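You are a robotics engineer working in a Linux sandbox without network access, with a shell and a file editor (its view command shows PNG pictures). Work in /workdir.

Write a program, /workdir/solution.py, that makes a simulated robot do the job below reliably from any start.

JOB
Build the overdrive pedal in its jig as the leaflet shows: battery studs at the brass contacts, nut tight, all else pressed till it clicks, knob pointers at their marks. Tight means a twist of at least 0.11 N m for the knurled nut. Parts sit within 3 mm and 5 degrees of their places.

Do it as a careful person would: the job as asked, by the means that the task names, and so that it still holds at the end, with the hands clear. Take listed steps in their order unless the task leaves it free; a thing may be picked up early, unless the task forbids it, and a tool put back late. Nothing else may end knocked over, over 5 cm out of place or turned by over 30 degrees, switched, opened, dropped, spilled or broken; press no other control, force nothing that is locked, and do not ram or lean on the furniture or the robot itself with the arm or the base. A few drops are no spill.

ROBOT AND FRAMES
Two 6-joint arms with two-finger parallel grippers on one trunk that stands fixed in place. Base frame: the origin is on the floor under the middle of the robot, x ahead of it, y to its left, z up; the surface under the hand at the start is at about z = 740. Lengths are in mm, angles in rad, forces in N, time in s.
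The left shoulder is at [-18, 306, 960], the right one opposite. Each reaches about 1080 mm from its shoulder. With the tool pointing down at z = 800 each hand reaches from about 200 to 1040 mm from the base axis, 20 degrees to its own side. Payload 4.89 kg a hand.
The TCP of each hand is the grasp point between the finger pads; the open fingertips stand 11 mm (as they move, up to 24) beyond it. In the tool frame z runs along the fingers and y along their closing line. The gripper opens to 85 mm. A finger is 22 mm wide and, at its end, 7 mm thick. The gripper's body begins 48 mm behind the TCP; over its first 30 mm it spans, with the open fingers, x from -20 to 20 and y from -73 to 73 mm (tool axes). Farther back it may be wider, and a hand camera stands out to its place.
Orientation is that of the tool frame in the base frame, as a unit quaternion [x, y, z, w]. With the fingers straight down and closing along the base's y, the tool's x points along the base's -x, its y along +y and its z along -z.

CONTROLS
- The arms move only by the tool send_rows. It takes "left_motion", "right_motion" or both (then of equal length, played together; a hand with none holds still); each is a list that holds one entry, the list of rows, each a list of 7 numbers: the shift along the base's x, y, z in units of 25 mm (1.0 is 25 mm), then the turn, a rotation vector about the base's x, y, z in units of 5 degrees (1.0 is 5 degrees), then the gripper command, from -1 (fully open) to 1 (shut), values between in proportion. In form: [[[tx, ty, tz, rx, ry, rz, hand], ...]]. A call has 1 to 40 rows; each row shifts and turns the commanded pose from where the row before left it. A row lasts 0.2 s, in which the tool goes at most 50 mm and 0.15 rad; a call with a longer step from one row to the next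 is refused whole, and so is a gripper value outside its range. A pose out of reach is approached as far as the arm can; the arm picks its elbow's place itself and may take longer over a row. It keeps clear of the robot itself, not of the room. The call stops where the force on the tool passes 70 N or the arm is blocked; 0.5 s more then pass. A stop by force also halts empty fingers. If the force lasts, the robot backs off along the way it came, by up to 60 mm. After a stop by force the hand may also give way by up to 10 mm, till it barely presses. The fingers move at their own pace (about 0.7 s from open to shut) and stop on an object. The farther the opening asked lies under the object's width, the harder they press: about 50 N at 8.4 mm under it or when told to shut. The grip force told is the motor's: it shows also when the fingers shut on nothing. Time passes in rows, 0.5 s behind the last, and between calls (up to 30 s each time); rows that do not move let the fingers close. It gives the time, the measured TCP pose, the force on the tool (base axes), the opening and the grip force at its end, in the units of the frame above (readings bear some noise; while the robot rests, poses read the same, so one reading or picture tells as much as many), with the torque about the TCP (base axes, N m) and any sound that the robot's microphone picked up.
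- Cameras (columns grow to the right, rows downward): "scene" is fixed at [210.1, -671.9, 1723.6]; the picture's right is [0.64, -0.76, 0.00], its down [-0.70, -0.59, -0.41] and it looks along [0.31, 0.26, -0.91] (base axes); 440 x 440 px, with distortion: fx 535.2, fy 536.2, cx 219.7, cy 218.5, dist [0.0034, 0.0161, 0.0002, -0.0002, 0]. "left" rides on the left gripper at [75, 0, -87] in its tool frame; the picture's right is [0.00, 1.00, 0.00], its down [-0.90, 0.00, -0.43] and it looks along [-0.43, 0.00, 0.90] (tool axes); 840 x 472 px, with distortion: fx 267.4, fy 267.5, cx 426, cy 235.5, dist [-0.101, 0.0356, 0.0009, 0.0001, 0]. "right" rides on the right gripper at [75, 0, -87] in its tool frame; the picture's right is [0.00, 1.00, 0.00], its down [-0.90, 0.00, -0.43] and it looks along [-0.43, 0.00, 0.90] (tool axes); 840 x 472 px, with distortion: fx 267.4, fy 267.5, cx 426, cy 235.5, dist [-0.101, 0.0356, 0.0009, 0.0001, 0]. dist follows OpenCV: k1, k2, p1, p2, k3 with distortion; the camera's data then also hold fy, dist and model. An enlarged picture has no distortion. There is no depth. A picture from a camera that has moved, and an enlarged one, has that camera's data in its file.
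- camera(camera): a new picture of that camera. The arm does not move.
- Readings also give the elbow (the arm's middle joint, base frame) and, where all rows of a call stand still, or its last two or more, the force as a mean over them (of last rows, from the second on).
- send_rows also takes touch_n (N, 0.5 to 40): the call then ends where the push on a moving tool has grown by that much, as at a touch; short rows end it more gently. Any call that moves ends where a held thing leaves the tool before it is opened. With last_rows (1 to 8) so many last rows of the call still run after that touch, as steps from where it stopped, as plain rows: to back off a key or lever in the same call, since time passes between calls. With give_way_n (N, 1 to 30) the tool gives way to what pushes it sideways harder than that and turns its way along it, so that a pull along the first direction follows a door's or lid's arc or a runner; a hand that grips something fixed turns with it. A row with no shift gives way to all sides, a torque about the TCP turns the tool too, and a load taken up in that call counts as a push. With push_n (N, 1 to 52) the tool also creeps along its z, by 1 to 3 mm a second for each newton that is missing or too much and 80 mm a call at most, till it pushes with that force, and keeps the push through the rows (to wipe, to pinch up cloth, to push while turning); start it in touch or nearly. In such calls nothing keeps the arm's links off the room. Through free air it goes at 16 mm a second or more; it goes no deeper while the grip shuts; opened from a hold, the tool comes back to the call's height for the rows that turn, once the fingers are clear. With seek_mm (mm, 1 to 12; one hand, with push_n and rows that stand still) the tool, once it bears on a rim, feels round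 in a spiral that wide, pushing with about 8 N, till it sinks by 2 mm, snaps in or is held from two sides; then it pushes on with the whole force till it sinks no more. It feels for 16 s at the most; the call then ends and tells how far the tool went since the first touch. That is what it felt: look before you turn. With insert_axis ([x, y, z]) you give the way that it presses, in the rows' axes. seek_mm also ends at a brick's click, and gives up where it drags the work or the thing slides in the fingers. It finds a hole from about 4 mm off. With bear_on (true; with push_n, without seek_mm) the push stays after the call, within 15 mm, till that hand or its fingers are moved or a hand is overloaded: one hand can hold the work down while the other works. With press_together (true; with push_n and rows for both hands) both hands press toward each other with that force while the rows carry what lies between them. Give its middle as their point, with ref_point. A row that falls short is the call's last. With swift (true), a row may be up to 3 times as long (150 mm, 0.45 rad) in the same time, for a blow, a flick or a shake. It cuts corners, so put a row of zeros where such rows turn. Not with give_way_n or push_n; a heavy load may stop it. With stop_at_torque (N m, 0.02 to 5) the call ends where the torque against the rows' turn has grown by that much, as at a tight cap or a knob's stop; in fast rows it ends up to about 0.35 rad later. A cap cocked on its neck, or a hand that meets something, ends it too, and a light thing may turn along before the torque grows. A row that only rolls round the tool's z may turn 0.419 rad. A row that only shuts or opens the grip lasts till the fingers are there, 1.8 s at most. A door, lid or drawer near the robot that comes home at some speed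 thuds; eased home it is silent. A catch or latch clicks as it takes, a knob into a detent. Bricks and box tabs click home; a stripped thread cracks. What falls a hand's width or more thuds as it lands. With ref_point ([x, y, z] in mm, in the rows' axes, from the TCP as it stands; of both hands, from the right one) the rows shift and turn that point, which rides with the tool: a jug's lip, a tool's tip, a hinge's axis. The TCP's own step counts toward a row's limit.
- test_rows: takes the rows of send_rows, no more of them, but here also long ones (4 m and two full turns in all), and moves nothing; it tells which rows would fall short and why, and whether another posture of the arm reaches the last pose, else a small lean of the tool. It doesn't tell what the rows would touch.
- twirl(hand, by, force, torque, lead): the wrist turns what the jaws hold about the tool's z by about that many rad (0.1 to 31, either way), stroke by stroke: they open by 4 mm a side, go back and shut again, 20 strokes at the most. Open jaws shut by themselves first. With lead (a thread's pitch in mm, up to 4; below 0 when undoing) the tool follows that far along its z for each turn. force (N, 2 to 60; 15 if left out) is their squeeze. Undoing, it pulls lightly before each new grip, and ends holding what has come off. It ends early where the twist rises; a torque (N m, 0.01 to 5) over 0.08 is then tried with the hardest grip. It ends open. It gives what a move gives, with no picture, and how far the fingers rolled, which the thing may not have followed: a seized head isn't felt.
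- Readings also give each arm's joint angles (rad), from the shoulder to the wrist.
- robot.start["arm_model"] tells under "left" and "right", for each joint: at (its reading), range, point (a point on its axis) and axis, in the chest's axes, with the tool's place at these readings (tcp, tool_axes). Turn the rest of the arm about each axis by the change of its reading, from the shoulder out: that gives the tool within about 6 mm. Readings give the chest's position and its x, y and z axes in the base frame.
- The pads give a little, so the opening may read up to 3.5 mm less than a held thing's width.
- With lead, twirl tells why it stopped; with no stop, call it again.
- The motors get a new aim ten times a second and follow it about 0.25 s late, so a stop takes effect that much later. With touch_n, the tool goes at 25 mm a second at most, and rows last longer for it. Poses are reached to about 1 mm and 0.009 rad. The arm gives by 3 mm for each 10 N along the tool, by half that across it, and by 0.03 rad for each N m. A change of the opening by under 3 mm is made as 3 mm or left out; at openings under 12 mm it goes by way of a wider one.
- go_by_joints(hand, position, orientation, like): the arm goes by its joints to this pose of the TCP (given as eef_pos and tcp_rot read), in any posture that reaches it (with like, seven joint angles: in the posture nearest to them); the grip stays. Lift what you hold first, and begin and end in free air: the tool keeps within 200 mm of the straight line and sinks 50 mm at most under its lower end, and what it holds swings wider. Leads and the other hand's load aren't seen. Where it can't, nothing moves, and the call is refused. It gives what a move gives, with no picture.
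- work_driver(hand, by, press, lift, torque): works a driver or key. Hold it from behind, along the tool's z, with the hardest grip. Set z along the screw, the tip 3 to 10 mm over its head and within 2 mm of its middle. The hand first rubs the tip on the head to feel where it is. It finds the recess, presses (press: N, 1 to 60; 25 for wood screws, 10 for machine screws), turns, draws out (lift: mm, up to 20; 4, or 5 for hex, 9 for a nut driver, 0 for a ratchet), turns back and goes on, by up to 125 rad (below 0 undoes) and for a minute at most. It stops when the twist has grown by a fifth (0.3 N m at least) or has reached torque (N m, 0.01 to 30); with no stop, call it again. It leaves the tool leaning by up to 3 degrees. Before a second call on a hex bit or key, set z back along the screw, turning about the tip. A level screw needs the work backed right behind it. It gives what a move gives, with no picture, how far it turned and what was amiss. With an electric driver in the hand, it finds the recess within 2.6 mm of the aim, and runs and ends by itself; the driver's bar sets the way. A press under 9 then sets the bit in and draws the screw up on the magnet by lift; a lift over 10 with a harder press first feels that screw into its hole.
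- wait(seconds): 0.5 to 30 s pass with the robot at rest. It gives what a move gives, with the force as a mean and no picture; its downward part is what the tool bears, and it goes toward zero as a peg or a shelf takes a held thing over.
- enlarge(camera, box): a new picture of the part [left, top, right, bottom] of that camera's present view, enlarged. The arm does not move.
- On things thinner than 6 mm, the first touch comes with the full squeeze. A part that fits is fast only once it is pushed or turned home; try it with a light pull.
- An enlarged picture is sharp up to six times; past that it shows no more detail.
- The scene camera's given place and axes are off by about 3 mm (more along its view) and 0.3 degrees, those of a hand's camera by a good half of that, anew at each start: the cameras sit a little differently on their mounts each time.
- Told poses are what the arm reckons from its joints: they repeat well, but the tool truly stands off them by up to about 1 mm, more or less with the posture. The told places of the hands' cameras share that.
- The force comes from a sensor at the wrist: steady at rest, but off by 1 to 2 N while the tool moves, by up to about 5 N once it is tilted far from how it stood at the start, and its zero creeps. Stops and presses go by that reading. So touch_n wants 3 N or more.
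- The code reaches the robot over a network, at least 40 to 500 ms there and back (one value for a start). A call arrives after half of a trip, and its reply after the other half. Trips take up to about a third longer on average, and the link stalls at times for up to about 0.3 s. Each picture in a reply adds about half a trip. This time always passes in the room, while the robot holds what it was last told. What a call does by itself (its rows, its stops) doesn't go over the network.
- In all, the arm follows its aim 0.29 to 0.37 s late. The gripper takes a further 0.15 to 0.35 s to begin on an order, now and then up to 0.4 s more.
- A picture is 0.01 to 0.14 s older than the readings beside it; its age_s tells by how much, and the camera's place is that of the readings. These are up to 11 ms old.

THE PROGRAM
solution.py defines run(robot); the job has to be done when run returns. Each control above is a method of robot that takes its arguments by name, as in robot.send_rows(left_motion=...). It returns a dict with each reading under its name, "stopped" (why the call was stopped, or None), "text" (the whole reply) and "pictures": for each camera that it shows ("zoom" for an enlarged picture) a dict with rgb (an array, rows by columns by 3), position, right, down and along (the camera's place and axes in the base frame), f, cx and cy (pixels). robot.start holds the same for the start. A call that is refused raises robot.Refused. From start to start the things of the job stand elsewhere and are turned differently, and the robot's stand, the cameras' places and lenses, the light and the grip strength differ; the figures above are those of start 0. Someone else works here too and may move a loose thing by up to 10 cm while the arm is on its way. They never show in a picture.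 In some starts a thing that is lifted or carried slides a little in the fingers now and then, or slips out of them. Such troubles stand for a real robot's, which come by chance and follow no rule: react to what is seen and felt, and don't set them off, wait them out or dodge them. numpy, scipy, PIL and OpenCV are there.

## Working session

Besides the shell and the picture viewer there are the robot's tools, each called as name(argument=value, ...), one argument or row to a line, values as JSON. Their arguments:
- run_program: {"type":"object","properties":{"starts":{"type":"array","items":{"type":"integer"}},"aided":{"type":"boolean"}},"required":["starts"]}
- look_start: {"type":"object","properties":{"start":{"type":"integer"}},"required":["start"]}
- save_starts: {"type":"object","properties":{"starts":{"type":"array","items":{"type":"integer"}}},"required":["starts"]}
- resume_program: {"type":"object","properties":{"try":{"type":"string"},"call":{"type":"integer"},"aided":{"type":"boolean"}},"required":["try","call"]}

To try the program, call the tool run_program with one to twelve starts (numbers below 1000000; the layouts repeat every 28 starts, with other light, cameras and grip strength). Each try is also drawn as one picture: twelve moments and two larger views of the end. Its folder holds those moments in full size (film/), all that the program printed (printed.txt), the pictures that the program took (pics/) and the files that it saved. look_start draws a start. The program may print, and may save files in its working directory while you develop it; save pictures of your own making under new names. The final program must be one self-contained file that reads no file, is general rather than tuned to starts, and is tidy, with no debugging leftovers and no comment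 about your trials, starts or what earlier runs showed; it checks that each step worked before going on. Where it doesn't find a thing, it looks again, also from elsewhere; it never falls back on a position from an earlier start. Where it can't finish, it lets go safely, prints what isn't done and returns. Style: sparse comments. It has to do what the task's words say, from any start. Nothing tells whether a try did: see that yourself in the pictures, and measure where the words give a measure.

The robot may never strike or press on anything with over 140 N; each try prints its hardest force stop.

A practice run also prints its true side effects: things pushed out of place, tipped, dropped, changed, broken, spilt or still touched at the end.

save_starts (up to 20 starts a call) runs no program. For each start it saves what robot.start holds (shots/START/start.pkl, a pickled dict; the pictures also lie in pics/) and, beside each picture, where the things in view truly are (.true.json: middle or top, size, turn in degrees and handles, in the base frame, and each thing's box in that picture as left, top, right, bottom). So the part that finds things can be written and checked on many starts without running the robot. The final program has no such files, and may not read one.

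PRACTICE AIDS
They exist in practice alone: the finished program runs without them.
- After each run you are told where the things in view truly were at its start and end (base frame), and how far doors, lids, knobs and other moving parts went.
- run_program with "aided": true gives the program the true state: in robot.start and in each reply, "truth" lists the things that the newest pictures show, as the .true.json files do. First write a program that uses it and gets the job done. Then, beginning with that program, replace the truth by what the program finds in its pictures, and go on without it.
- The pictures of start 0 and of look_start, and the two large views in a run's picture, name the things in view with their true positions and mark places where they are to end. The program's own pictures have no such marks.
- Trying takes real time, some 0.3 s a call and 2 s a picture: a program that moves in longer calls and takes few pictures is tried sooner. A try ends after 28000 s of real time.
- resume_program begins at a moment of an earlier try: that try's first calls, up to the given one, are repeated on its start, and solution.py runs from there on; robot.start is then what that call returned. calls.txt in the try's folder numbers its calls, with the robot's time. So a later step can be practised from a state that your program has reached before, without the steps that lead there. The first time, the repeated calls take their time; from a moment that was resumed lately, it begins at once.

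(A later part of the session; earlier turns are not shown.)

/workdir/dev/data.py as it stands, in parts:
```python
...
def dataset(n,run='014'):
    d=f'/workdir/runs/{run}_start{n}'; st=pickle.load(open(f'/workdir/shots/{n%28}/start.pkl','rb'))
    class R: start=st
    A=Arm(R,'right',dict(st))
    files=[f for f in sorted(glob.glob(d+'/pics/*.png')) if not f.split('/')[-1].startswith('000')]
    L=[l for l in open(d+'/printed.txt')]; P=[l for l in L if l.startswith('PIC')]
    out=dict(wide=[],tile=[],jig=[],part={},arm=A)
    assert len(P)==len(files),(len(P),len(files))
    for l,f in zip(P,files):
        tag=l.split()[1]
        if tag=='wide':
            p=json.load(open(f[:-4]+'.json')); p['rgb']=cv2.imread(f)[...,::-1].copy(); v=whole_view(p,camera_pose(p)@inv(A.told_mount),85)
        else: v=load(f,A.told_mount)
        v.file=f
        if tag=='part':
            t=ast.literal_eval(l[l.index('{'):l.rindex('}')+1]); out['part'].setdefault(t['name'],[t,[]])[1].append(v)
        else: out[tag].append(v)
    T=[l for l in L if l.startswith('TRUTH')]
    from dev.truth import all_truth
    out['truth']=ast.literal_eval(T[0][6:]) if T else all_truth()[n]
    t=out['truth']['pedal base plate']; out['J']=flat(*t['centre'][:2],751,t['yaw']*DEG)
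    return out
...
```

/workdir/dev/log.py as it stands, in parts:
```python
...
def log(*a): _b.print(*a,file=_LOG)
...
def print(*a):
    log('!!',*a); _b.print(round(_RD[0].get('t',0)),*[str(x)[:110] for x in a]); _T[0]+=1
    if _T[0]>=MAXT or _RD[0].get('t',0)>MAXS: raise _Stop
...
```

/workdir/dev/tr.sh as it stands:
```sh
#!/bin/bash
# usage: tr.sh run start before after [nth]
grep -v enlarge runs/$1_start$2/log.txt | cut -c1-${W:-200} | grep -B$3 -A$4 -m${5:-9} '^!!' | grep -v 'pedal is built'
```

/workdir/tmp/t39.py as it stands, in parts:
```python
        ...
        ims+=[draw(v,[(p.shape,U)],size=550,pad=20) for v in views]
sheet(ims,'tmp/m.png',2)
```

```bash
cd /workdir && W=170 dev/tr.sh 020 59 0 62 1 | grep -v "support in\|^>" | awk 'NR<9 || NR>22'; for s in 56 58 60 61 62 64 65 67 68 69; do awk -v s=$s '/^> pick/{n=$3} n=="battery" && /^< sight_held/{h=$0} n=="battery" && /^< lower/{print s,substr(h,22),"|",$5,$6,$7}' runs/020_start$s/log.txt; done
```

```text
!! battery: it does not go down to its seat
   #113 t177.0 r send_rows 5 {'touch_n': 12} [471.9, -419.0, 810.6] lean 1 q6 2.82 F [-0.2, -0.2, -0.1] M -0.00 w 45.9 
   #114 t179.6 r send_rows 9 {'touch_n': 10} [472.2, -418.9, 852.5] lean 1 q6 2.82 F [0.2, -0.8, -0.3] M -0.02 w 45.9 
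   #115 t183.7 r send_rows 17  [467.2, -510.4, 852.3] lean 0 q6 0.54 F [0.6, -0.5, -0.3] M 0.01 w 45.9 
   #116 t185.0 r send_rows 3  [466.5, -510.1, 798.5] lean 0 q6 0.53 F [0.3, -0.7, 0.2] M -0.00 w 45.9 
   #117 t187.7 r send_rows 10 {'touch_n': 4} [466.8, -510.6, 782.8] lean 0 q6 0.54 F [0.3, -1.0, 1.8] M 0.00 w 45.9 stopped in row 10 (right hand): TOUCH
   #118 t189.0 r send_rows 1  [466.8, -510.6, 782.8] lean 0 q6 0.54 F [0.4, -0.9, 1.3] M 0.00 w 54.8 
   #119 t191.5 r send_rows 9 {'touch_n': 12} [467.0, -510.3, 827.5] lean 0 q6 0.54 F [-0.1, -0.6, -0.3] M -0.01 w 54.8 
   #139 t216.8 r send_rows 2  [463.8, -504.0, 827.7] lean 0 q6 -2.60 F [0.3, -1.2, 1.2] M 0.01 w 56.2 
   #141 t219.5 r send_rows 9 {'touch_n': 7} [462.6, -503.5, 783.0] lean 0 q6 -2.60 F [0.3, 0.1, 0.5] M -0.00 w 56.2 
   #142 t221.6 r send_rows 1  [462.5, -503.5, 783.2] lean 0 q6 -2.60 F [0.0, -0.2, 0.6] M 0.01 w 45.9 
   #143 t223.1 r send_rows 4 {'touch_n': 12} [462.6, -503.5, 802.9] lean 0 q6 -2.60 F [1.1, -1.2, -0.9] M -0.01 w 45.9 
< pick cpu 0.1 [7.31, 1.08, 32.72] yaw -89.9 tilt 179.8
   #144 t224.4 r send_rows 3  [462.4, -503.5, 853.3] lean 0 q6 -2.60 F [0.7, 0.2, 0.3] M -0.01 w 45.9 
   #145 t228.5 r send_rows 17  [480.0, -420.0, 854.9] lean 0 q6 -0.32 F [0.3, -0.9, -0.2] M -0.00 w 45.9 
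< sight_held cpu 0.1 True [7.63, 1.5, 32.71] yaw -89.8 tilt 179.8 centre [ 472.4 -418.4  830.6] TRUE [472.0, -420.0, 831.0] yaw -90.0 tilt 1
< sight_plate cpu 0.0 [516.11, -419.64, 750.82] yaw -90.1 tilt 0.1
   #148 t230.1 r send_rows 2  [480.3, -420.1, 853.8] lean 0 q6 -0.32 F [-0.8, -1.3, 0.4] M -0.00 w 45.9 
   #149 t233.0 r send_rows 11 {'touch_n': 10} [480.5, -420.4, 801.6] lean 1 q6 -0.33 F [0.1, -0.1, 0.3] M 0.00 w 45.9 
   #150 t233.9 r send_rows 1  [480.6, -420.5, 801.5] lean 0 q6 -0.33 F [0.7, -0.6, 1.2] M -0.00 w 45.9 
   #151 t234.8 r send_rows 1  [479.5, -420.3, 802.7] lean 0 q6 -0.33 F [-0.1, -0.2, 0.1] M 0.01 w 45.9 
   #152 t235.7 r send_rows 1  [479.7, -419.4, 802.5] lean 0 q6 -0.33 F [-0.3, -0.8, 0.3] M 0.01 w 45.9 
   #153 t237.9 r send_rows 7 {'touch_n': 6} [479.7, -420.3, 789.7] lean 0 q6 -0.32 F [0.9, -0.3, 1.4] M 0.00 w 45.9 stopped in row 7 (right hand): TOUCH
< lower cpu 0.3 [0.28, -0.12, 1.58] yaw -0.2 tilt 0.1
   #154 t239.4 r send_rows 4 {'push_n': 8} [479.8, -420.2, 789.3] lean 1 q6 -0.32 F [0.5, 0.9, 8.5] M -0.04 w 45.9 
   #155 t240.9 r send_rows 4 {'push_n': 2} [479.8, -420.3, 789.7] lean 0 q6 -0.32 F [0.6, -0.7, 2.2] M 0.00 w 45.9 
   #156 t242.2 r send_rows 1  [479.7, -420.3, 789.6] lean 0 q6 -0.32 F [0.7, -0.4, 1.2] M 0.00 w 54.4 
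   #157 t244.7 r send_rows 9 {'touch_n': 12} [479.7, -420.2, 834.8] lean 0 q6 -0.32 F [0.6, -1.0, -0.1] M -0.01 w 54.4 
< sight_plate cpu 0.0 [516.16, -419.76, 750.73] yaw -90.1 tilt 0.1
56 True [0.73, 0.9, 32.47] yaw -90.2 tilt 179.8 centre [ 472.5 -419.5  830.4] TRUE [472.0, -421.0, 830.0] yaw -90.0 tilt 0 | [-0.1, 0.18, 1.97]
58 True [0.45, 0.25, 33.03] yaw 89.8 tilt 179.6 centre [ 522.8 -420.1  831.1] TRUE [523.0, -421.0, 831.0] yaw -89.0 tilt 0 | [0.12, -0.0, 1.46]
60 True [-0.62, 0.58, 32.75] yaw -89.9 tilt 179.9 centre [737.2 -69.1 830.1] TRUE [738.0, -69.0, 830.0] yaw -45.0 tilt 0 | [0.14, 0.45, 0.96]
61 True [0.65, -0.48, 33.39] yaw -90.0 tilt 179.8 centre [ 472.7 -472.1  829.4] TRUE [473.0, -473.0, 829.0] yaw -90.0 tilt 0 | [-0.37, -0.01, 1.13]
62 True [0.29, -1.11, 32.42] yaw 89.7 tilt 179.6 centre [ 473.1 -419.6  829. ] TRUE [474.0, -420.0, 830.0] yaw -89.0 tilt 0 | [0.5, 0.55, 1.95]
64 True [-0.11, -0.18, 32.94] yaw 89.8 tilt 179.5 centre [ 472.1 -521.9  831.5] TRUE [472.0, -522.0, 831.0] yaw -89.0 tilt 1 | [-0.19, -0.36, 1.17]
65 True [-0.06, 0.11, 33.47] yaw 90.2 tilt 179.6 centre [ 472.3 -520.7  828.8] TRUE [472.0, -521.0, 829.0] yaw -90.0 tilt 0 | [-0.4, -0.1, 0.97]
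67 True [0.54, 0.47, 33.4] yaw -89.6 tilt 179.9 centre [737.   70.6 829.3] TRUE [738.0, 71.0, 830.0] yaw -46.0 tilt 1 | [0.13, -0.1, 1.25]
68 True [-2.61, 0.94, 32.07] yaw -90.3 tilt 180.0 centre [422.8 -19.6 830.1] TRUE [423.0, -21.0, 830.0] yaw -90.0 tilt 0 | [-0.32, 0.34, 1.42]
69 True [0.21, 0.64, 32.99] yaw -90.1 tilt 179.8 centre [736.8 -68.6 830.3] TRUE [739.0, -70.0, 830.0] yaw -44.0 tilt 1 | [0.56, 0.15, 0.9]
```

```bash
cd /workdir && W=190 dev/tr.sh 020 61 0 90 1 | grep -v "support in\|^>" | awk 'NR>10' | head -48
```

```text
< refit_jig cpu 1.1 [517.66, -470.94, 751.19] yaw -89.9 tilt 0.1
   #176 t311.6 r send_rows 10  [394.1, -561.0, 833.6] lean 0 q6 -0.77 F [0.5, 0.8, 0.2] M 0.01 w 85.1 
   #178 t314.2 r send_rows 6  [394.2, -761.2, 833.8] lean 0 q6 -1.08 F [0.3, 1.2, -0.1] M -0.00 w 85.1 
< close_look cpu 0.6 False [367.3, -662.2, 751.2] yaw 92.5 tilt 42.3 TRUE [337.0, -661.0, 744.0] yaw 10.0 tilt 0
   #180 t318.8 r send_rows 13  [428.5, -309.9, 1074.5] lean 10 q6 -0.07 F [0.0, 0.2, -0.9] M 0.01 w 85.1 
   #187 t324.3 r send_rows 9  [429.5, -630.1, 1074.2] lean 10 q6 -0.92 F [-0.5, 0.8, -1.0] M -0.00 w 85.1 
< locate cpu 9.7 leaflet [824.15, -495.91, 740.52] yaw -76.1 tilt 0.1
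      nut [338.2, -661.3, 744.6] yaw -69.1 tilt 0.0 TRUE [337.0, -661.0, 744.0] yaw 10.0 tilt 0
      cap [445.9, -770.0, 756.8] yaw -76.2 tilt 180.0 TRUE [445.0, -771.0, 757.0] yaw 8.0 tilt 0
      red knob [487.0, -623.8, 759.7] yaw 82.5 tilt 0.0 TRUE [486.0, -624.0, 759.0] yaw 83.0 tilt 0
      blue knob [513.1, -583.9, 759.6] yaw -138.5 tilt 0.0 TRUE [512.0, -584.0, 759.0] yaw -132.0 tilt 0
      yellow knob [495.5, -722.8, 759.6] yaw 49.4 tilt 0.0 TRUE [494.0, -723.0, 759.0] yaw 47.0 tilt 0
   #194 t338.9 r send_rows 7  [365.0, -559.0, 832.7] lean 0 q6 -0.85 F [0.5, 0.4, 0.6] M 0.02 w 85.1 
   #195 t340.2 r send_rows 2  [365.4, -560.5, 826.8] lean 0 q6 -0.85 F [0.0, 1.0, 0.4] M 0.03 w 85.1 
   #197 t342.0 r send_rows 2  [365.6, -560.5, 832.3] lean 0 q6 -0.84 F [0.2, 0.4, -0.2] M 0.01 w 85.1 
   #198 t344.3 r send_rows 6  [365.0, -760.1, 832.0] lean 0 q6 -1.14 F [0.0, 0.6, 0.2] M 0.01 w 85.1 
   #199 t345.6 r send_rows 2  [365.1, -759.9, 826.7] lean 0 q6 -1.13 F [0.3, 0.8, 0.6] M 0.00 w 85.1 
< close_look cpu 0.6 True [336.6, -661.0, 744.0] yaw -174.3 tilt 0.0 TRUE [337.0, -661.0, 744.0] yaw 10.0 tilt 0
< to_seat cpu 1.9 right w 25 open 35.5 tool [0.0, 0.0, 26.0] yaw -93.8 tilt 180.0 pick lean 0
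   #201 t349.8 r send_rows 2  [365.0, -759.8, 831.8] lean 0 q6 -1.13 F [0.5, 0.4, -0.1] M 0.03 w 85.1 
   #202 t353.3 r send_rows 13  [337.1, -661.2, 832.2] lean 0 q6 0.45 F [0.1, 0.3, 0.2] M 0.01 w 35.7 
   #203 t354.7 r send_rows 2  [336.3, -660.9, 810.8] lean 0 q6 0.45 F [0.1, 0.9, 0.4] M 0.02 w 35.7 
   #205 t358.1 r send_rows 10 {'touch_n': 7} [337.5, -660.6, 765.1] lean 0 q6 0.45 F [0.3, 0.4, 0.7] M 0.02 w 35.7 
   #206 t360.1 r send_rows 1  [337.5, -660.4, 765.1] lean 0 q6 0.45 F [0.0, 0.5, 0.9] M 0.03 w 24.7 
   #207 t361.8 r send_rows 4 {'touch_n': 12} [337.4, -660.3, 785.6] lean 0 q6 0.45 F [0.0, 0.6, -0.6] M 0.01 w 24.7 
< pick cpu 0.1 [0.26, 0.0, 25.62] yaw -93.8 tilt 180.0
   #208 t363.4 r send_rows 3  [337.4, -660.1, 846.6] lean 0 q6 0.45 F [0.3, 0.6, -0.4] M 0.01 w 24.7 
   #209 t369.4 r send_rows 25  [498.5, -470.0, 846.6] lean 0 q6 -1.99 F [0.0, 0.0, 0.0] M 0.01 w 24.7 
< sight_held cpu 0.1 True [0.26, -0.4, 25.62] yaw -93.8 tilt 180.0 centre [ 499.  -470.3  825.5] TRUE [499.0, -470.0, 826.0] yaw -172.0 tilt 1
< sight_plate cpu 0.1 [516.18, -471.61, 750.83] yaw -90.5 tilt 0.2
   #212 t371.7 r send_rows 2  [498.2, -471.2, 846.4] lean 0 q6 -1.99 F [-0.1, 0.6, 0.0] M 0.03 w 24.7 
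   #213 t373.3 r send_rows 3 {'touch_n': 10} [497.9, -471.3, 834.6] lean 0 q6 -1.99 F [0.0, 0.4, 0.7] M 0.02 w 24.7 
   #214 t375.9 r send_rows 11 {'touch_n': 6} [498.3, -471.4, 818.5] lean 0 q6 -1.99 F [0.5, 0.8, 0.5] M 0.04 w 24.7 stopped in row 9 (right hand): TOUCH
< lower cpu 0.3 [-0.07, -0.07, 8.65] yaw 0.1 tilt 0.2
   #215 t377.6 r send_rows 4 {'push_n': 6} [498.2, -471.3, 818.5] lean 0 q6 -1.99 F [1.6, 0.0, 5.2] M 0.03 w 24.7 
   #216 t379.0 r send_rows 2 {'push_n': 1} [498.3, -471.4, 818.5] lean 0 q6 -1.99 F [0.7, 0.6, 0.7] M 0.03 w 24.7 
   #217 t380.5 r send_rows 1  [498.3, -471.4, 818.6] lean 0 q6 -2.00 F [0.2, 0.5, 0.4] M 0.04 w 33.1 
   #218 t382.0 r send_rows 3  [498.3, -471.4, 818.6] lean 0 q6 -2.90 F [0.6, 0.6, 0.4] M 0.05 w 33.1 
   #219 t383.1 r send_rows 1  [498.3, -471.5, 818.6] lean 0 q6 -2.89 F [0.2, 0.4, 0.3] M 0.04 w 33.1 
   #220 t384.5 r wait  {'seconds': 0.5} [498.4, -471.4, 818.6] lean 0 q6 -2.89 F [0.4, 0.5, 0.6] M 0.03 w 33.1 
   #221 t385.8 r wait  {'seconds': 0.5} [498.4, -471.3, 818.6] lean 0 q6 -2.89 F [0.3, 0.4, 0.6] M 0.03 w 33.1 
   #222 t387.1 r wait  {'seconds': 0.5} [498.4, -471.4, 818.6] lean 0 q6 -2.89 F [0.5, 0.2, 0.3] M 0.04 w 33.1 
   #223 t388.6 r send_rows 1  [498.4, -471.2, 818.6] lean 0 q6 -2.89 F [0.6, 1.0, 0.6] M 0.03 w 24.3 
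   #224 t393.3 r send_rows 15 {'push_n': 6, 'stop_at_torque': 0.12} [498.6, -471.2, 817.2] lean 0 q6 2.90 F [-0.2, 0.9, 5.6] M 0.05 w 24.3 
   #225 t394.7 r send_rows 2 {'push_n': 1} [498.6, -471.2, 817.2] lean 0 q6 2.90 F [0.8, 0.6, 0.5] M 0.02 w 24.3 
   #226 t396.2 r send_rows 1  [498.6, -471.2, 817.2] lean 0 q6 2.90 F [0.5, 0.4, 0.5] M 0.04 w 33.1 
   #227 t400.2 r send_rows 15  [498.4, -470.9, 817.4] lean 0 q6 -2.90 F [0.3, 0.6, 0.1] M 0.02 w 33.1 
   #228 t401.3 r send_rows 1  [497.9, -471.6, 817.7] lean 0 q6 -2.90 F [0.3, 0.9, -0.1] M 0.02 w 33.1 
```

```bash
cd /workdir && cat > dev/pic.py <<'E'
import sys,glob,subprocess
# pic.py run start callnumbers... -> montage of the pictures of these logged calls
run,start=sys.argv[1:3]; d=f'runs/{run}_start{start}'
fs=sorted(f for f in glob.glob(d+'/pics/*.png') if not f.split('/')[-1].startswith('000'))
calls=[l.split()[0][1:] for l in open(d+'/log.txt') if l.startswith('   #') and (' enlarge' in l or ' camera' in l)]
def f(k): return fs[calls.index(str(k))]
if __name__=='__main__':
    want=[f(k) for k in sys.argv[5:]]; print(len(fs),len(calls),want)
    subprocess.run(['python3','mont.py','tmp/m.png',sys.argv[3],sys.argv[4],'']+want)
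E
cat mont.py; python3 dev/pic.py 020 61 3 0.6 152 154 157
```

```text
import sys,cv2,numpy as np
# mont.py out cols scale [flags: r=rot180 c=centre crop g=gamma] files...
out,cols,sc=sys.argv[1],int(sys.argv[2]),float(sys.argv[3]); fs=sys.argv[4:]
fl=''
if '.' not in fs[0]: fl=fs[0]; fs=fs[1:]
ims=[]
for f in fs:
    im=cv2.imread(f)
    if 'r' in fl: im=cv2.rotate(im,cv2.ROTATE_180)
    if 'c' in fl: w=im.shape[1]; im=im[:,w//2-270:w//2+270]
    if 'g' in fl: im=(255*(im/255.)**0.65).astype(np.uint8)
    im=cv2.resize(im,None,fx=sc,fy=sc,interpolation=cv2.INTER_AREA if sc<1 else cv2.INTER_CUBIC)
    cv2.putText(im,f.split('/')[-1][:-4],(3,14),0,0.5,(0,255,255),1)
    ims.append(im)
H=max(i.shape[0] for i in ims);W=max(i.shape[1] for i in ims)
ims=[cv2.copyMakeBorder(i,0,H-i.shape[0]+2,0,W-i.shape[1]+2,0) for i in ims]
while len(ims)%cols: ims.append(np.zeros_like(ims[0]))
cv2.imwrite(out,np.vstack([np.hstack(ims[i:i+cols]) for i in range(0,len(ims),cols)]))
111 111 ['runs/020_start61/pics/183_zoom.png', 'runs/020_start61/pics/185_zoom.png', 'runs/020_start61/pics/188_zoom.png']
```

View /workdir/tmp/m.png

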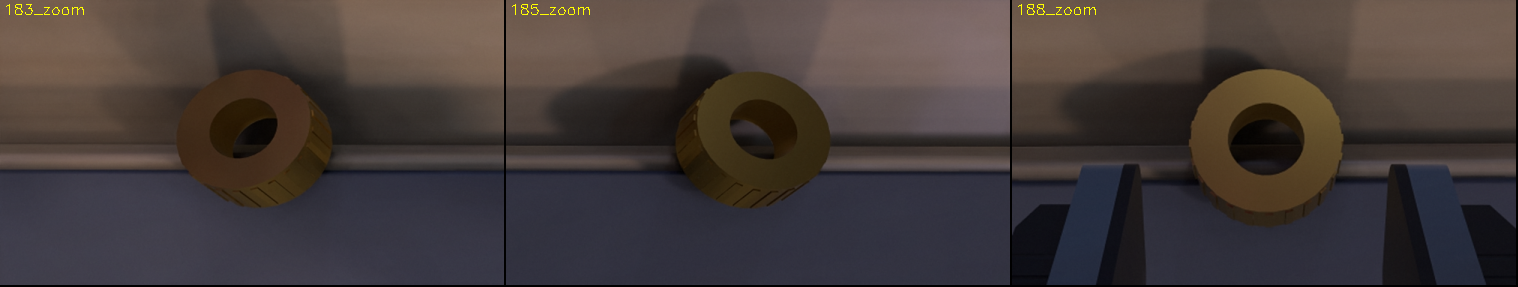

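```bash
cd /workdir && W=185 dev/tr.sh 020 62 12 22 4 | grep -v "^>\|support in sight_plate\|< sight_plate\|< calibrate" | awk '{ if ($0 ~ /send_rows/ && $0 ~ /w 8[45]/) next; print }'
```

```text
      support in close_look: 0.51 of 1027 at [466.36, -288.86, 748.9] yaw -12.3 tilt 0.0
      support in close_look: 0.45 of 1027 at [466.36, -288.86, 748.9] yaw -12.3 tilt 0.0
< close_look cpu 1.2 True [469.4, -275.0, 771.5] yaw -12.3 tilt 0.0 TRUE [468.0, -273.0, 772.0] yaw -12.0 tilt 0
< to_seat cpu 0.5 right w 18 open 28.5 tool [0.0, -17.5, 32.76] yaw 90.0 tilt 180.0 pick lean 0
   #28 t51.1 r send_rows 15  [462.9, -306.9, 832.1] lean 0 q6 1.73 F [0.7, 0.6, -0.2] M 0.02 w 27.9 
   #29 t52.5 r send_rows 2  [462.4, -306.0, 826.8] lean 0 q6 1.74 F [-0.3, 0.3, 0.0] M -0.01 w 27.9 
      support in pick: 0.17 of 406 at [465.69, -289.27, 748.9] yaw -12.3 tilt 0.1
!! board: it is no longer where it was seen
   #31 t54.9 r send_rows 6 {'touch_n': 12} [462.7, -306.1, 856.6] lean 0 q6 1.74 F [0.0, 0.2, -0.4] M -0.02 w 27.9 
< recover cpu 0.0 
< refit_jig cpu 0.7 [519.06, -422.24, 750.58] yaw -89.7 tilt 0.1
      support in close_look: 0.49 of 1027 at [465.07, -286.96, 750.23] yaw -12.2 tilt 0.1
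      support in close_look: 0.43 of 1027 at [465.07, -286.96, 750.23] yaw -12.2 tilt 0.1
< close_look cpu 1.0 True [468.0, -273.1, 772.8] yaw -12.2 tilt 0.1 TRUE [468.0, -273.0, 772.0] yaw -12.0 tilt 0
< to_seat cpu 0.4 right w 18 open 28.5 tool [0.0, -17.5, 32.76] yaw -90.0 tilt 180.0 pick lean 0
   #49 t81.2 r send_rows 12  [462.2, -303.5, 831.9] lean 0 q6 -1.41 F [0.0, 0.2, 0.0] M 0.02 w 28.9 
   #50 t82.5 r send_rows 2  [461.7, -304.1, 827.8] lean 0 q6 -1.40 F [0.1, 0.1, -0.4] M 0.00 w 28.9 
--
      support in close_look: 0.67 of 283 at [365.51, -330.03, 740.07] yaw 93.9 tilt 0.0
      support in close_look: 0.57 of 332 at [365.51, -330.03, 740.07] yaw 93.9 tilt 0.0
< close_look cpu 0.7 True [365.5, -330.0, 744.6] yaw 93.9 tilt 0.0 TRUE [365.0, -330.0, 744.0] yaw -86.0 tilt 0
< to_seat cpu 0.5 right w 20 open 26.5 tool [0.0, 6.6, 27.19] yaw 90.0 tilt 180.0 pick lean 0
   #90 t145.0 r send_rows 9  [359.7, -331.1, 832.6] lean 0 q6 -0.22 F [-0.3, -0.5, -0.2] M 0.01 w 26.0 
   #91 t146.3 r send_rows 2  [358.7, -330.4, 812.3] lean 0 q6 -0.22 F [0.0, -0.4, -0.6] M 0.02 w 26.0 
      support in pick: 0.72 of 153 at [365.6, -329.79, 740.07] yaw 93.9 tilt 0.0
   #93 t149.6 r send_rows 10 {'touch_n': 7} [359.4, -330.2, 772.9] lean 0 q6 -0.22 F [-0.1, 0.3, -0.1] M 0.01 w 26.0 stopped in row 10 (right hand): TOUCH
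!! chip: the fingers met something
   #94 t151.7 r send_rows 6 {'touch_n': 12} [358.8, -330.1, 802.5] lean 0 q6 -0.22 F [-0.1, 0.0, -1.0] M -0.01 w 26.0 
< recover cpu 0.0 
   #95 t153.0 r send_rows 2  [359.2, -330.4, 832.4] lean 0 q6 -0.22 F [0.2, -0.4, -0.8] M -0.00 w 26.0 
< refit_jig cpu 0.8 [517.59, -420.6, 750.59] yaw -89.8 tilt 0.3
      support in close_look: 0.59 of 262 at [365.97, -330.19, 739.24] yaw 94.2 tilt 0.0
      support in close_look: 0.55 of 262 at [365.97, -330.19, 739.24] yaw 94.2 tilt 0.0
< close_look cpu 0.8 True [366.0, -330.2, 743.7] yaw 94.2 tilt 0.0 TRUE [365.0, -330.0, 744.0] yaw -86.0 tilt 0
--
      support in close_look: 0.61 of 675 at [527.14, -546.29, 750.44] yaw -93.8 tilt 0.1
      support in close_look: 0.57 of 675 at [527.14, -546.29, 750.44] yaw -93.8 tilt 0.1
< close_look cpu 1.1 True [527.1, -546.3, 764.4] yaw -93.8 tilt 0.1 TRUE [526.0, -546.0, 765.0] yaw -94.0 tilt 0
< to_seat cpu 0.5 right w 56 open 66.5 tool [0.0, 0.0, 33.99] yaw -90.0 tilt 180.0 pick lean 0
   #186 t307.3 r send_rows 4  [527.1, -546.2, 832.7] lean 0 q6 -0.48 F [0.1, -0.4, -1.0] M 0.01 w 66.8 
   #187 t308.6 r send_rows 2  [527.3, -545.9, 829.6] lean 0 q6 -0.47 F [-0.3, 0.0, -0.5] M 0.02 w 66.8 
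      support in pick: 0.68 of 293 at [527.18, -546.1, 750.49] yaw -93.8 tilt 0.3
   #189 t311.9 r send_rows 10 {'touch_n': 7} [527.1, -546.0, 783.8] lean 0 q6 -0.47 F [-0.1, -0.5, -0.4] M 0.02 w 66.8 
   #190 t314.2 r send_rows 1  [527.0, -545.9, 784.0] lean 0 q6 -0.48 F [-0.7, 0.4, 0.9] M -0.02 w 56.0 
   #191 t316.1 r send_rows 4 {'touch_n': 12} [526.6, -545.6, 804.0] lean 0 q6 -0.48 F [-0.3, 0.0, -1.2] M 0.01 w 45.2 stopped in row 4 (right hand): the held thing left the tool
!! cover: lifting ended early: stopped in row 4 (right hand): the held thing left the tool; the commanded pose is now the measured one
   #192 t318.2 r send_rows 1  [526.6, -545.6, 804.1] lean 0 q6 -0.48 F [-0.3, -0.1, -1.1] M -0.00 w 66.8 
   #193 t320.2 r send_rows 6 {'touch_n': 12} [526.7, -545.5, 833.9] lean 0 q6 -0.48 F [-0.6, 0.1, -1.2] M 0.02 w 66.8 
< recover cpu 0.0 
< refit_jig cpu 1.0 [517.59, -420.6, 750.59] yaw -89.8 tilt 0.3
      support in close_look: 0.64 of 675 at [527.47, -545.95, 750.2] yaw -94.2 tilt 0.2
      support in close_look: 0.59 of 675 at [527.47, -545.95, 750.2] yaw -94.2 tilt 0.2
< close_look cpu 1.2 True [527.4, -546.0, 764.2] yaw -94.2 tilt 0.2 TRUE [527.0, -546.0, 765.0] yaw -94.0 tilt 0
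< to_seat cpu 0.5 right w 56 open 66.5 tool [0.0, 0.0, 33.99] yaw -90.0 tilt 180.0 pick lean 0
   #211 t344.4 r send_rows 4  [527.8, -545.8, 831.8] lean 0 q6 -0.47 F [-0.3, -0.3, -0.9] M 0.01 w 66.4 
--
   #357 t594.3 r send_rows 14  [519.0, -771.0, 836.5] lean 30 q6 0.51 F [-1.8, -1.1, -0.8] M -0.01 w 30.0 
   #358 t595.6 r send_rows 2  [518.5, -770.9, 812.4] lean 30 q6 0.50 F [-2.0, 0.1, -0.4] M -0.03 w 30.0 
      support in pick: 0.74 of 148 at [518.64, -757.31, 744.86] yaw -157.6 tilt 29.9
   #360 t598.6 r send_rows 9 {'touch_n': 7} [519.0, -771.1, 767.5] lean 30 q6 0.50 F [-1.8, -0.6, -0.6] M -0.01 w 30.0 
   #361 t599.7 r send_rows 1  [518.3, -770.2, 767.3] lean 30 q6 0.51 F [-2.2, 0.1, 0.0] M -0.02 w 30.0 
   #362 t601.4 r send_rows 1  [518.8, -769.8, 767.3] lean 30 q6 0.51 F [-2.2, -0.4, -0.6] M -0.02 w 20.4 
   #363 t603.1 r send_rows 4 {'touch_n': 12} [518.8, -770.0, 787.9] lean 30 q6 0.51 F [-2.0, -0.6, -1.3] M -0.02 w 20.4 
< pick cpu 0.1 [-0.36, -0.06, 25.68] yaw -116.0 tilt 179.9
   #364 t604.6 r send_rows 3  [518.7, -769.7, 848.7] lean 30 q6 0.51 F [-1.9, -0.3, -1.1] M 0.00 w 20.4 
   #365 t607.1 r send_rows 9  [498.9, -420.2, 848.2] lean 0 q6 1.27 F [0.2, 0.5, -0.9] M 0.01 w 0.0 stopped in row 9 (right hand): the held thing left the tool
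!! cap: a move ended early: stopped in row 9 (right hand): the held thing left the tool; the commanded pose is now the measured one
```

```bash
cd /workdir && for s in 62 63 68 56 59; do echo == $s; grep "< calibrate\|< find_jig\|< refit_jig\|support in find_jig" runs/020_start$s/log.txt | cut -c1-150; grep "< sight_plate" runs/020_start$s/log.txt | cut -c22-70 | head -3; done
```

```text
== 62
      support in find_jig: 0.55 of 1642 at [522.75, -422.0, 749.32] yaw -89.8 tilt 0.2
< find_jig cpu 1.4 [522.75, -422.0, 749.32] yaw -89.8 tilt 0.2
< calibrate cpu 0.3 [518.0, -421.71, 751.04] yaw -89.9 tilt 0.0 mount [ 2.07 -0.03 -0.65]
< calibrate cpu 0.3 [516.47, -420.78, 751.01] yaw -89.9 tilt 0.0 mount [ 3.47  1.2  -2.79]
< refit_jig cpu 0.7 [519.06, -422.24, 750.58] yaw -89.7 tilt 0.1
< calibrate cpu 0.4 [515.92, -421.14, 751.03] yaw -89.7 tilt 0.0 mount [ 2.74  0.9  -1.78]
< refit_jig cpu 0.8 [517.59, -420.6, 750.59] yaw -89.8 tilt 0.3
< calibrate cpu 0.5 [516.1, -420.74, 751.02] yaw -90.0 tilt 0.0 mount [ 3.12  0.94 -2.12]
< refit_jig cpu 1.0 [517.59, -420.6, 750.59] yaw -89.8 tilt 0.3
 [516.43, -421.06, 751.02] yaw -89.9 tilt 0.0
 [515.74, -420.85, 750.89] yaw -89.8 tilt 0.0
 [515.77, -420.56, 750.79] yaw -89.8 tilt 0.0
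== 63
      support in find_jig: 0.56 of 1573 at [467.05, -522.45, 749.72] yaw -90.1 tilt 0.2
< find_jig cpu 1.4 [467.05, -522.45, 749.72] yaw -90.1 tilt 0.2
< calibrate cpu 0.3 [465.74, -520.28, 751.03] yaw -89.9 tilt 0.0 mount [ 1.42  1.36 -0.39]
< calibrate cpu 0.3 [465.59, -520.29, 751.01] yaw -90.0 tilt 0.0 mount [ 1.63  1.31 -1.13]
< refit_jig cpu 0.7 [465.7, -520.34, 750.71] yaw -89.9 tilt 0.2
< calibrate cpu 0.4 [465.93, -520.99, 751.02] yaw -90.0 tilt 0.0 mount [ 1.45  1.38 -0.79]
< refit_jig cpu 0.9 [465.7, -520.34, 750.71] yaw -89.9 tilt 0.2
< calibrate cpu 0.4 [466.03, -520.88, 751.02] yaw -90.0 tilt 0.0 mount [ 1.34  1.41 -0.71]
< refit_jig cpu 1.0 [465.7, -520.34, 750.71] yaw -89.9 tilt 0.2
 [465.46, -520.6, 750.95] yaw -89.9 tilt 0.1
 [465.81, -520.88, 750.91] yaw -89.9 tilt 0.1
 [465.79, -520.9, 750.89] yaw -89.9 tilt 0.1
== 68
      support in find_jig: 0.62 of 1579 at [466.66, -20.08, 750.81] yaw -89.9 tilt 0.1
< find_jig cpu 1.3 [466.66, -20.08, 750.81] yaw -89.9 tilt 0.1
< calibrate cpu 0.3 [465.47, -20.3, 751.03] yaw -89.9 tilt 0.0 mount [0.45 0.02 0.72]
< calibrate cpu 0.4 [465.68, -20.13, 751.02] yaw -90.2 tilt 0.0 mount [0.55 0.1  0.21]
< refit_jig cpu 0.9 [466.11, -19.85, 750.85] yaw -89.8 tilt 0.2
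< calibrate cpu 0.4 [466.03, -20.3, 751.02] yaw -90.2 tilt 0.0 mount [0.24 0.01 0.54]
< refit_jig cpu 1.1 [466.11, -19.85, 750.85] yaw -89.8 tilt 0.2
< calibrate cpu 0.4 [465.91, -20.09, 751.02] yaw -90.2 tilt 0.0 mount [0.27 0.07 0.51]
< refit_jig cpu 1.0 [466.11, -19.85, 750.85] yaw -89.8 tilt 0.2
 [465.24, -20.86, 751.03] yaw -90.1 tilt 0.1
 [465.12, -20.59, 750.88] yaw -90.1 tilt 0.2
 [465.34, -20.64, 750.8] yaw -90.1 tilt 0.2
== 56
      support in find_jig: 0.46 of 1585 at [519.02, -421.34, 749.93] yaw -90.0 tilt 0.1
< find_jig cpu 1.4 [519.02, -421.34, 749.93] yaw -90.0 tilt 0.1
< calibrate cpu 0.3 [516.45, -420.48, 751.0] yaw -90.0 tilt 0.0 mount [ 1.67  0.4  -1.45]
< calibrate cpu 0.4 [516.86, -420.36, 750.99] yaw -89.7 tilt 0.0 mount [ 1.35  0.36 -1.6 ]
< refit_jig cpu 0.9 [516.57, -420.74, 750.96] yaw -90.0 tilt 0.1
 [516.19, -420.6, 751.03] yaw -90.1 tilt 0.0
 [516.3, -420.33, 750.97] yaw -90.0 tilt 0.0
 [516.36, -420.44, 750.99] yaw -89.9 tilt 0.1
== 59
      support in find_jig: 0.53 of 1573 at [516.27, -421.59, 749.13] yaw -90.0 tilt 0.2
< find_jig cpu 1.3 [516.27, -421.59, 749.13] yaw -90.0 tilt 0.2
< calibrate cpu 0.3 [516.3, -420.32, 750.99] yaw -90.0 tilt 0.0 mount [ 0.37  1.06 -0.92]
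< calibrate cpu 0.4 [516.18, -419.62, 750.98] yaw -90.1 tilt 0.0 mount [ 0.32  1.24 -0.87]
< refit_jig cpu 0.9 [516.14, -420.14, 750.61] yaw -89.9 tilt 0.2
 [516.21, -420.43, 750.88] yaw -90.0 tilt 0.1
 [516.39, -420.32, 750.8] yaw -90.0 tilt 0.1
 [516.76, -420.17, 750.73] yaw -90.1 tilt 0.1
```

```bash
cd /workdir && W=185 dev/tr.sh 020 63 9 3 4 | grep -v "^>\|support in sight_plate\|< sight_plate\|< calibrate" | awk '{ if ($0 ~ /send_rows/ && $0 ~ /w 8[45]/) next; print }'; grep -n "locate\|  chip\|< close_look" runs/020_start63/log.txt | cut -c1-160
```

```text
   #29 t48.5 r send_rows 2  [347.8, -362.2, 828.4] lean 0 q6 1.29 F [-0.4, 0.3, -0.1] M 0.03 w 28.8 
      support in pick: 0.55 of 407 at [347.97, -344.85, 750.42] yaw 0.5 tilt 0.1
   #31 t51.4 r send_rows 10 {'touch_n': 7} [348.1, -362.4, 782.9] lean 0 q6 1.28 F [-0.4, 0.4, -0.2] M 0.02 w 28.8 
   #32 t52.9 r send_rows 1  [347.9, -362.3, 783.1] lean 0 q6 1.29 F [0.3, 0.0, -0.3] M 0.01 w 17.9 
   #33 t54.5 r send_rows 4 {'touch_n': 12} [348.0, -362.4, 802.9] lean 0 q6 1.29 F [-0.5, 0.2, -1.2] M 0.01 w 17.9 
< pick cpu 0.1 [17.54, -0.25, 32.63] yaw 89.8 tilt 179.6
   #34 t55.8 r send_rows 3  [348.0, -362.6, 851.2] lean 0 q6 1.29 F [0.0, -0.2, -1.4] M 0.00 w 17.9 
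   #35 t58.0 r send_rows 14  [408.2, -495.3, 854.4] lean 0 q6 1.91 F [-0.3, 0.5, -0.6] M -0.00 w 0.0 stopped in row 8 (right hand): the held thing left the tool
!! board: a move ended early: stopped in row 8 (right hand): the held thing left the tool; the commanded pose is now the measured one
   #36 t59.6 r send_rows 1  [408.2, -495.7, 854.1] lean 0 q6 1.91 F [-0.8, 0.5, -0.8] M -0.00 w 28.8 
   #37 t61.6 r send_rows 6 {'touch_n': 12} [408.4, -495.5, 884.0] lean 0 q6 1.91 F [-0.2, 0.0, -1.0] M -0.00 w 28.8 
--
< to_mat cpu 0.2 10.9 right w 9 open 17.5 tool [-0.0, 0.0, 28.16] yaw 180.0 tilt 180.0 pick lean 18 -> [355.7, -520.44, 751.0] yaw 90.0 tilt 0.0
< to_mat cpu 0.4 -inf None -> None
   #153 t216.8 r send_rows 14  [548.2, -664.8, 847.5] lean 18 q6 -2.33 F [-0.4, -0.5, 0.5] M 0.00 w 17.9 
   #154 t217.9 r send_rows 2  [549.1, -665.5, 826.9] lean 18 q6 -2.32 F [-0.4, -0.1, 0.6] M 0.01 w 17.9 
      support in pick: 0.32 of 77 at [570.83, -668.05, 756.55] yaw 88.7 tilt 17.7
!! chip: it is no longer where it was seen
   #156 t220.0 r send_rows 6 {'touch_n': 12} [539.7, -665.5, 856.0] lean 18 q6 -2.34 F [-0.4, -0.7, -0.4] M -0.03 w 17.9 
< recover cpu 0.0 
--
      support in close_look: 0.34 of 196 at [570.23, -678.02, 756.52] yaw 90.0 tilt 19.6
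< close_look cpu 0.8 True [568.7, -678.0, 760.8] yaw 90.0 tilt 19.6 TRUE [517.0, -401.0, 755.0] yaw -166.0 tilt 0
< to_seat cpu 0.7 right w 20 open 28.5 tool [0.0, -4.4, 27.19] yaw -90.0 tilt 180.0 pick lean 20
   #238 t335.4 r send_rows 26  [565.3, -678.2, 833.6] lean 19 q6 2.35 F [-0.4, 0.2, 0.1] M -0.03 w 28.5 
   #239 t336.5 r send_rows 2  [565.6, -678.2, 828.9] lean 19 q6 2.35 F [-0.7, 0.1, 0.4] M -0.01 w 28.5 
      support in pick: 0.19 of 154 at [570.26, -678.04, 756.52] yaw 90.0 tilt 19.6
!! chip: it is no longer where it was seen
   #241 t338.6 r send_rows 6 {'touch_n': 12} [565.6, -678.5, 858.6] lean 19 q6 2.35 F [-0.3, -0.2, 0.0] M -0.04 w 28.5 
< recover cpu 0.0 
--
< to_seat cpu 0.0 None
< to_mat cpu 0.3 12.0 right w 9 open 19.5 tool [-5.09, 0.0, 28.42] yaw -0.0 tilt 168.0 pick lean 17 -> [355.7, -521.38, 753.09] yaw 89.9 tilt 12.1
< to_mat cpu 0.5 -inf None -> None
   #259 t364.5 r send_rows 14  [552.5, -675.7, 847.1] lean 17 q6 0.85 F [-0.6, -0.7, -0.5] M -0.03 w 19.5 
   #260 t365.7 r send_rows 2  [552.5, -676.0, 825.4] lean 17 q6 0.84 F [-0.4, -0.2, 0.3] M 0.00 w 19.5 
      support in pick: 0.28 of 55 at [571.9, -681.4, 754.28] yaw 84.4 tilt 25.3
!! chip: it is no longer where it was seen
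29:> locate
30:< locate cpu 16.1 leaflet [755.18, -532.58, 738.95] yaw -82.4 tilt 0.2
32:      chip [516.3, -400.6, 755.4] yaw 14.1 tilt 0.0 TRUE [517.0, -401.0, 755.0] yaw -166.0 tilt 0
47:< close_look cpu 1.0 True [347.7, -330.4, 773.0] yaw 0.6 tilt 0.1 TRUE [348.0, -330.0, 772.0] yaw 1.0 tilt 0
90:< close_look cpu 1.0 False [433.4, -476.3, 773.6] yaw -53.1 tilt 0.3 TRUE [408.0, -429.0, 776.0] yaw -34.0 tilt 5
105:> locate
106:< locate cpu 13.2 leaflet [755.18, -532.58, 738.95] yaw -82.4 tilt 0.2
108:      chip [516.1, -400.8, 755.5] yaw -165.6 tilt 0.0 TRUE [517.0, -401.0, 755.0] yaw -166.0 tilt 0
123:< close_look cpu 1.2 True [406.7, -429.1, 777.4] yaw -34.2 tilt 5.4 TRUE [408.0, -429.0, 776.0] yaw -34.0 tilt 5
192:< close_look cpu 0.6 False [516.1, -400.8, 755.5] yaw -165.6 tilt 0.0 TRUE [517.0, -401.0, 755.0] yaw -166.0 tilt 0
202:< close_look cpu 0.8 False [569.1, -667.9, 744.3] yaw 97.5 tilt 31.7 TRUE [517.0, -401.0, 755.0] yaw -166.0 tilt 0
210:< close_look cpu 0.7 False [536.2, -767.1, 755.3] yaw -0.4 tilt 90.0 TRUE [517.0, -401.0, 755.0] yaw -166.0 tilt 0
217:< close_look cpu 0.7 False [501.9, -406.8, 756.3] yaw 84.3 tilt 122.5 TRUE [517.0, -401.0, 755.0] yaw -166.0 tilt 0
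232:> locate
233:< locate cpu 12.2 leaflet [755.18, -532.58, 738.95] yaw -82.4 tilt 0.2
234:      chip [515.9, -400.6, 755.8] yaw -166.2 tilt 0.0 TRUE [517.0, -401.0, 755.0] yaw -166.0 tilt 0
248:< close_look cpu 0.7 False [515.9, -400.6, 755.8] yaw -166.2 tilt 0.0 TRUE [517.0, -401.0, 755.0] yaw -166.0 tilt 0
259:< close_look cpu 0.7 True [569.3, -667.4, 760.8] yaw 88.7 tilt 17.7 TRUE [517.0, -401.0, 755.0] yaw -166.0 tilt 0
301:< close_look cpu 0.6 False [569.3, -667.4, 760.8] yaw 88.7 tilt 17.7 TRUE [517.0, -401.0, 755.0] yaw -166.0 tilt 0
316:> locate
317:< locate cpu 14.5 leaflet [755.18, -532.58, 738.95] yaw -82.4 tilt 0.2
318:      chip [516.3, -400.7, 755.8] yaw 13.9 tilt 0.0 TRUE [517.0, -401.0, 755.0] yaw -166.0 tilt 0
333:< close_look cpu 0.7 False [516.3, -400.7, 755.8] yaw 13.9 tilt 0.0 TRUE [517.0, -401.0, 755.0] yaw -166.0 tilt 0
343:< close_look cpu 0.8 False [565.5, -662.2, 742.1] yaw 89.3 tilt 180.0 TRUE [517.0, -401.0, 755.0] yaw -166.0 tilt 0
351:< close_look cpu 0.8 False [539.4, -774.5, 760.7] yaw -110.2 tilt 90.0 TRUE [517.0, -401.0, 755.0] yaw -166.0 tilt 0
358:< close_look cpu 0.7 False [493.6, -404.9, 771.1] yaw -100.1 tilt 57.2 TRUE [517.0, -401.0, 755.0] yaw -166.0 tilt 0
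373:> locate
374:< locate cpu 14.7 leaflet [755.18, -532.58, 738.95] yaw -82.4 tilt 0.2
375:      chip [515.7, -400.7, 756.2] yaw 14.7 tilt 0.0 TRUE [517.0, -401.0, 755.0] yaw -166.0 tilt 0
389:< close_look cpu 0.7 False [515.7, -400.7, 756.2] yaw 14.7 tilt 0.0 TRUE [517.0, -401.0, 755.0] yaw -166.0 tilt 0
397:< close_look cpu 0.8 False [536.7, -767.9, 760.7] yaw 65.8 tilt 90.0 TRUE [517.0, -401.0, 755.0] yaw -166.0 tilt 0
408:< close_look cpu 0.8 True [568.7, -678.0, 760.8] yaw 90.0 tilt 19.6 TRUE [517.0, -401.0, 755.0] yaw -166.0 tilt 0
445:< close_look cpu 0.7 True [570.1, -679.7, 758.4] yaw 84.4 tilt 25.3 TRUE [517.0, -401.0, 755.0] yaw -166.0 tilt 0
```

```bash
cd /workdir && grep -n -B8 "< close_look" runs/020_start63/log.txt | sed -n '/^18[0-9]/,/^260/p' | grep "support\|enlarge\|< close" | cut -c1-150; for s in 56 58 59 60 61 62 64 65 67 68 69; do awk -v s=$s '/^> close_look/{n=$3} n=="chip" && /support in close_look/{o=o" "$4"/"$6} END{print s,o}' runs/020_start$s/log.txt; done
```

```text
184-      support in sits: 0.58 of 344 at [465.97, -521.13, 763.28] yaw -89.9 tilt 0.0
188-   #108 t157.0 r enlarge  {'camera': 'right', 'box': [536, 157, 610, 231]}
190-   #110 t159.1 r enlarge  {'camera': 'right', 'box': [241, 155, 315, 229]}
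191-      support in close_look: 0.16 of 332 at [517.82, -406.65, 750.9] yaw -166.0 tilt 0.0
192:< close_look cpu 0.6 False [516.1, -400.8, 755.5] yaw -165.6 tilt 0.0 TRUE [517.0, -401.0, 755.0] yaw -166.0 tilt 0
196-   #113 t163.3 r enlarge  {'camera': 'right', 'box': [237, 151, 321, 235]}
200-   #117 t167.8 r enlarge  {'camera': 'right', 'box': [531, 151, 615, 235]}
201-      support in close_look: 0.35 of 195 at [572.24, -680.02, 751.46] yaw -91.6 tilt 17.3
202:< close_look cpu 0.8 False [569.1, -667.9, 744.3] yaw 97.5 tilt 31.7 TRUE [517.0, -401.0, 755.0] yaw -166.0 tilt 0
206-   #120 t171.2 r enlarge  {'camera': 'right', 'box': [530, 151, 614, 235]}
208-   #122 t173.3 r enlarge  {'camera': 'right', 'box': [235, 149, 319, 234]}
209-      support in close_look: 0.17 of 11 at [539.38, -774.92, 748.71] yaw 83.3 tilt 90.0
210:< close_look cpu 0.7 False [536.2, -767.1, 755.3] yaw -0.4 tilt 90.0 TRUE [517.0, -401.0, 755.0] yaw -166.0 tilt 0
213-   #124 t176.0 r enlarge  {'camera': 'right', 'box': [532, 153, 616, 237]}
215-   #126 t178.1 r enlarge  {'camera': 'right', 'box': [236, 151, 320, 235]}
216-      support in close_look: 0.30 of 224 at [499.17, -401.82, 757.33] yaw -89.1 tilt 168.8
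217:< close_look cpu 0.7 False [501.9, -406.8, 756.3] yaw 84.3 tilt 122.5 TRUE [517.0, -401.0, 755.0] yaw -166.0 tilt 0
244-   #142 t199.8 r enlarge  {'camera': 'right', 'box': [535, 156, 608, 229]}
246-   #144 t201.9 r enlarge  {'camera': 'right', 'box': [242, 157, 316, 230]}
247-      support in close_look: 0.33 of 149 at [507.23, -401.57, 760.63] yaw 89.8 tilt 180.0
248:< close_look cpu 0.7 False [515.9, -400.6, 755.8] yaw -166.2 tilt 0.0 TRUE [517.0, -401.0, 755.0] yaw -166.0 tilt 0
252-   #147 t206.0 r enlarge  {'camera': 'right', 'box': [236, 151, 320, 235]}
256-   #151 t210.4 r enlarge  {'camera': 'right', 'box': [530, 150, 614, 234]}
257-      support in close_look: 0.41 of 196 at [570.67, -667.78, 756.55] yaw 88.7 tilt 17.7
258-      support in close_look: 0.40 of 196 at [570.67, -667.78, 756.55] yaw 88.7 tilt 17.7
259:< close_look cpu 0.7 True [569.3, -667.4, 760.8] yaw 88.7 tilt 17.7 TRUE [517.0, -401.0, 755.0] yaw -166.0 tilt 0
297-   #171 t236.3 r enlarge  {'camera': 'right', 'box': [241, 158, 313, 230]}
299-   #173 t238.4 r enlarge  {'camera': 'right', 'box': [536, 157, 608, 229]}
300-      support in close_look: 0.31 of 159 at [571.53, -657.74, 753.17] yaw 79.6 tilt 33.5
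301:< close_look cpu 0.6 False [569.3, -667.4, 760.8] yaw 88.7 tilt 17.7 TRUE [517.0, -401.0, 755.0] yaw -166.0 tilt 0
328-   #189 t263.7 r enlarge  {'camera': 'right', 'box': [535, 156, 609, 230]}
330-   #191 t265.8 r enlarge  {'camera': 'right', 'box': [242, 155, 315, 229]}
331-      support in close_look: 0.41 of 114 at [517.3, -405.55, 743.64] yaw 14.3 tilt 0.0
332-      support in close_look: 0.28 of 332 at [517.3, -405.55, 743.64] yaw 14.3 tilt 0.0
333:< close_look cpu 0.7 False [516.3, -400.7, 755.8] yaw 13.9 tilt 0.0 TRUE [517.0, -401.0, 755.0] yaw -166.0 tilt 0
337-   #194 t270.0 r enlarge  {'camera': 'right', 'box': [237, 153, 321, 236]}
341-   #198 t274.4 r enlarge  {'camera': 'right', 'box': [531, 150, 616, 234]}
342-      support in close_look: 0.29 of 137 at [571.39, -681.7, 753.74] yaw -89.0 tilt 162.2
343:< close_look cpu 0.8 False [565.5, -662.2, 742.1] yaw 89.3 tilt 180.0 TRUE [517.0, -401.0, 755.0] yaw -166.0 tilt 0
347-   #201 t278.2 r enlarge  {'camera': 'right', 'box': [530, 150, 614, 235]}
349-   #203 t280.3 r enlarge  {'camera': 'right', 'box': [236, 151, 320, 235]}
350-      support in close_look: 0.18 of 84 at [529.57, -770.59, 742.25] yaw -100.7 tilt 0.0
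351:< close_look cpu 0.8 False [539.4, -774.5, 760.7] yaw -110.2 tilt 90.0 TRUE [517.0, -401.0, 755.0] yaw -166.0 tilt 0
354-   #205 t283.9 r enlarge  {'camera': 'right', 'box': [530, 151, 614, 235]}
356-   #207 t286.0 r enlarge  {'camera': 'right', 'box': [236, 151, 320, 235]}
357-      support in close_look: 0.37 of 139 at [498.99, -401.61, 757.62] yaw -88.9 tilt 162.6
358:< close_look cpu 0.7 False [493.6, -404.9, 771.1] yaw -100.1 tilt 57.2 TRUE [517.0, -401.0, 755.0] yaw -166.0 tilt 0
385-   #223 t310.7 r enlarge  {'camera': 'right', 'box': [536, 155, 611, 230]}
387-   #225 t312.8 r enlarge  {'camera': 'right', 'box': [242, 156, 316, 230]}
388-      support in close_look: 0.33 of 138 at [508.06, -412.01, 758.18] yaw 164.4 tilt 93.8
389:< close_look cpu 0.7 False [515.7, -400.7, 756.2] yaw 14.7 tilt 0.0 TRUE [517.0, -401.0, 755.0] yaw -166.0 tilt 0
392-   #227 t316.3 r enlarge  {'camera': 'right', 'box': [236, 152, 320, 236]}
394-   #229 t318.4 r enlarge  {'camera': 'right', 'box': [530, 151, 614, 235]}
395-      support in close_look: 0.37 of 53 at [542.7, -771.73, 752.28] yaw 83.1 tilt 82.8
396-      support in close_look: 0.13 of 304 at [542.7, -771.73, 752.28] yaw 83.1 tilt 82.8
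397:< close_look cpu 0.8 False [536.7, -767.9, 760.7] yaw 65.8 tilt 90.0 TRUE [517.0, -401.0, 755.0] yaw -166.0 tilt 0
401-   #232 t322.3 r enlarge  {'camera': 'right', 'box': [530, 150, 614, 234]}
405-   #236 t326.7 r enlarge  {'camera': 'right', 'box': [238, 150, 322, 234]}
406-      support in close_look: 0.37 of 196 at [570.23, -678.02, 756.52] yaw 90.0 tilt 19.6
407-      support in close_look: 0.34 of 196 at [570.23, -678.02, 756.52] yaw 90.0 tilt 19.6
408:< close_look cpu 0.8 True [568.7, -678.0, 760.8] yaw 90.0 tilt 19.6 TRUE [517.0, -401.0, 755.0] yaw -166.0 tilt 0
440-   #256 t357.4 r enlarge  {'camera': 'right', 'box': [241, 157, 313, 229]}
442-   #258 t359.5 r enlarge  {'camera': 'right', 'box': [536, 156, 608, 228]}
443-      support in close_look: 0.44 of 170 at [571.25, -681.29, 754.28] yaw 84.4 tilt 25.3
444-      support in close_look: 0.43 of 170 at [571.25, -681.29, 754.28] yaw 84.4 tilt 25.3
445:< close_look cpu 0.7 True [570.1, -679.7, 758.4] yaw 84.4 tilt 25.3 TRUE [517.0, -401.0, 755.0] yaw -166.0 tilt 0
56  0.48/332 0.47/332 0.46/332 0.45/332
58  0.57/332 0.55/332
59  0.63/321 0.62/321
60  0.73/321 0.70/321 0.50/332 0.47/332
61  0.64/332 0.62/332
62  0.67/283 0.57/332 0.59/262 0.55/262 0.55/321 0.52/321
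64  0.59/320 0.58/320 0.55/321 0.53/321
65  0.62/324 0.61/332 0.63/332 0.62/332
67  0.61/332 0.58/332
68  0.80/332 0.76/332 0.82/332 0.79/332 0.73/327 0.71/327
69  0.55/327 0.53/327
```

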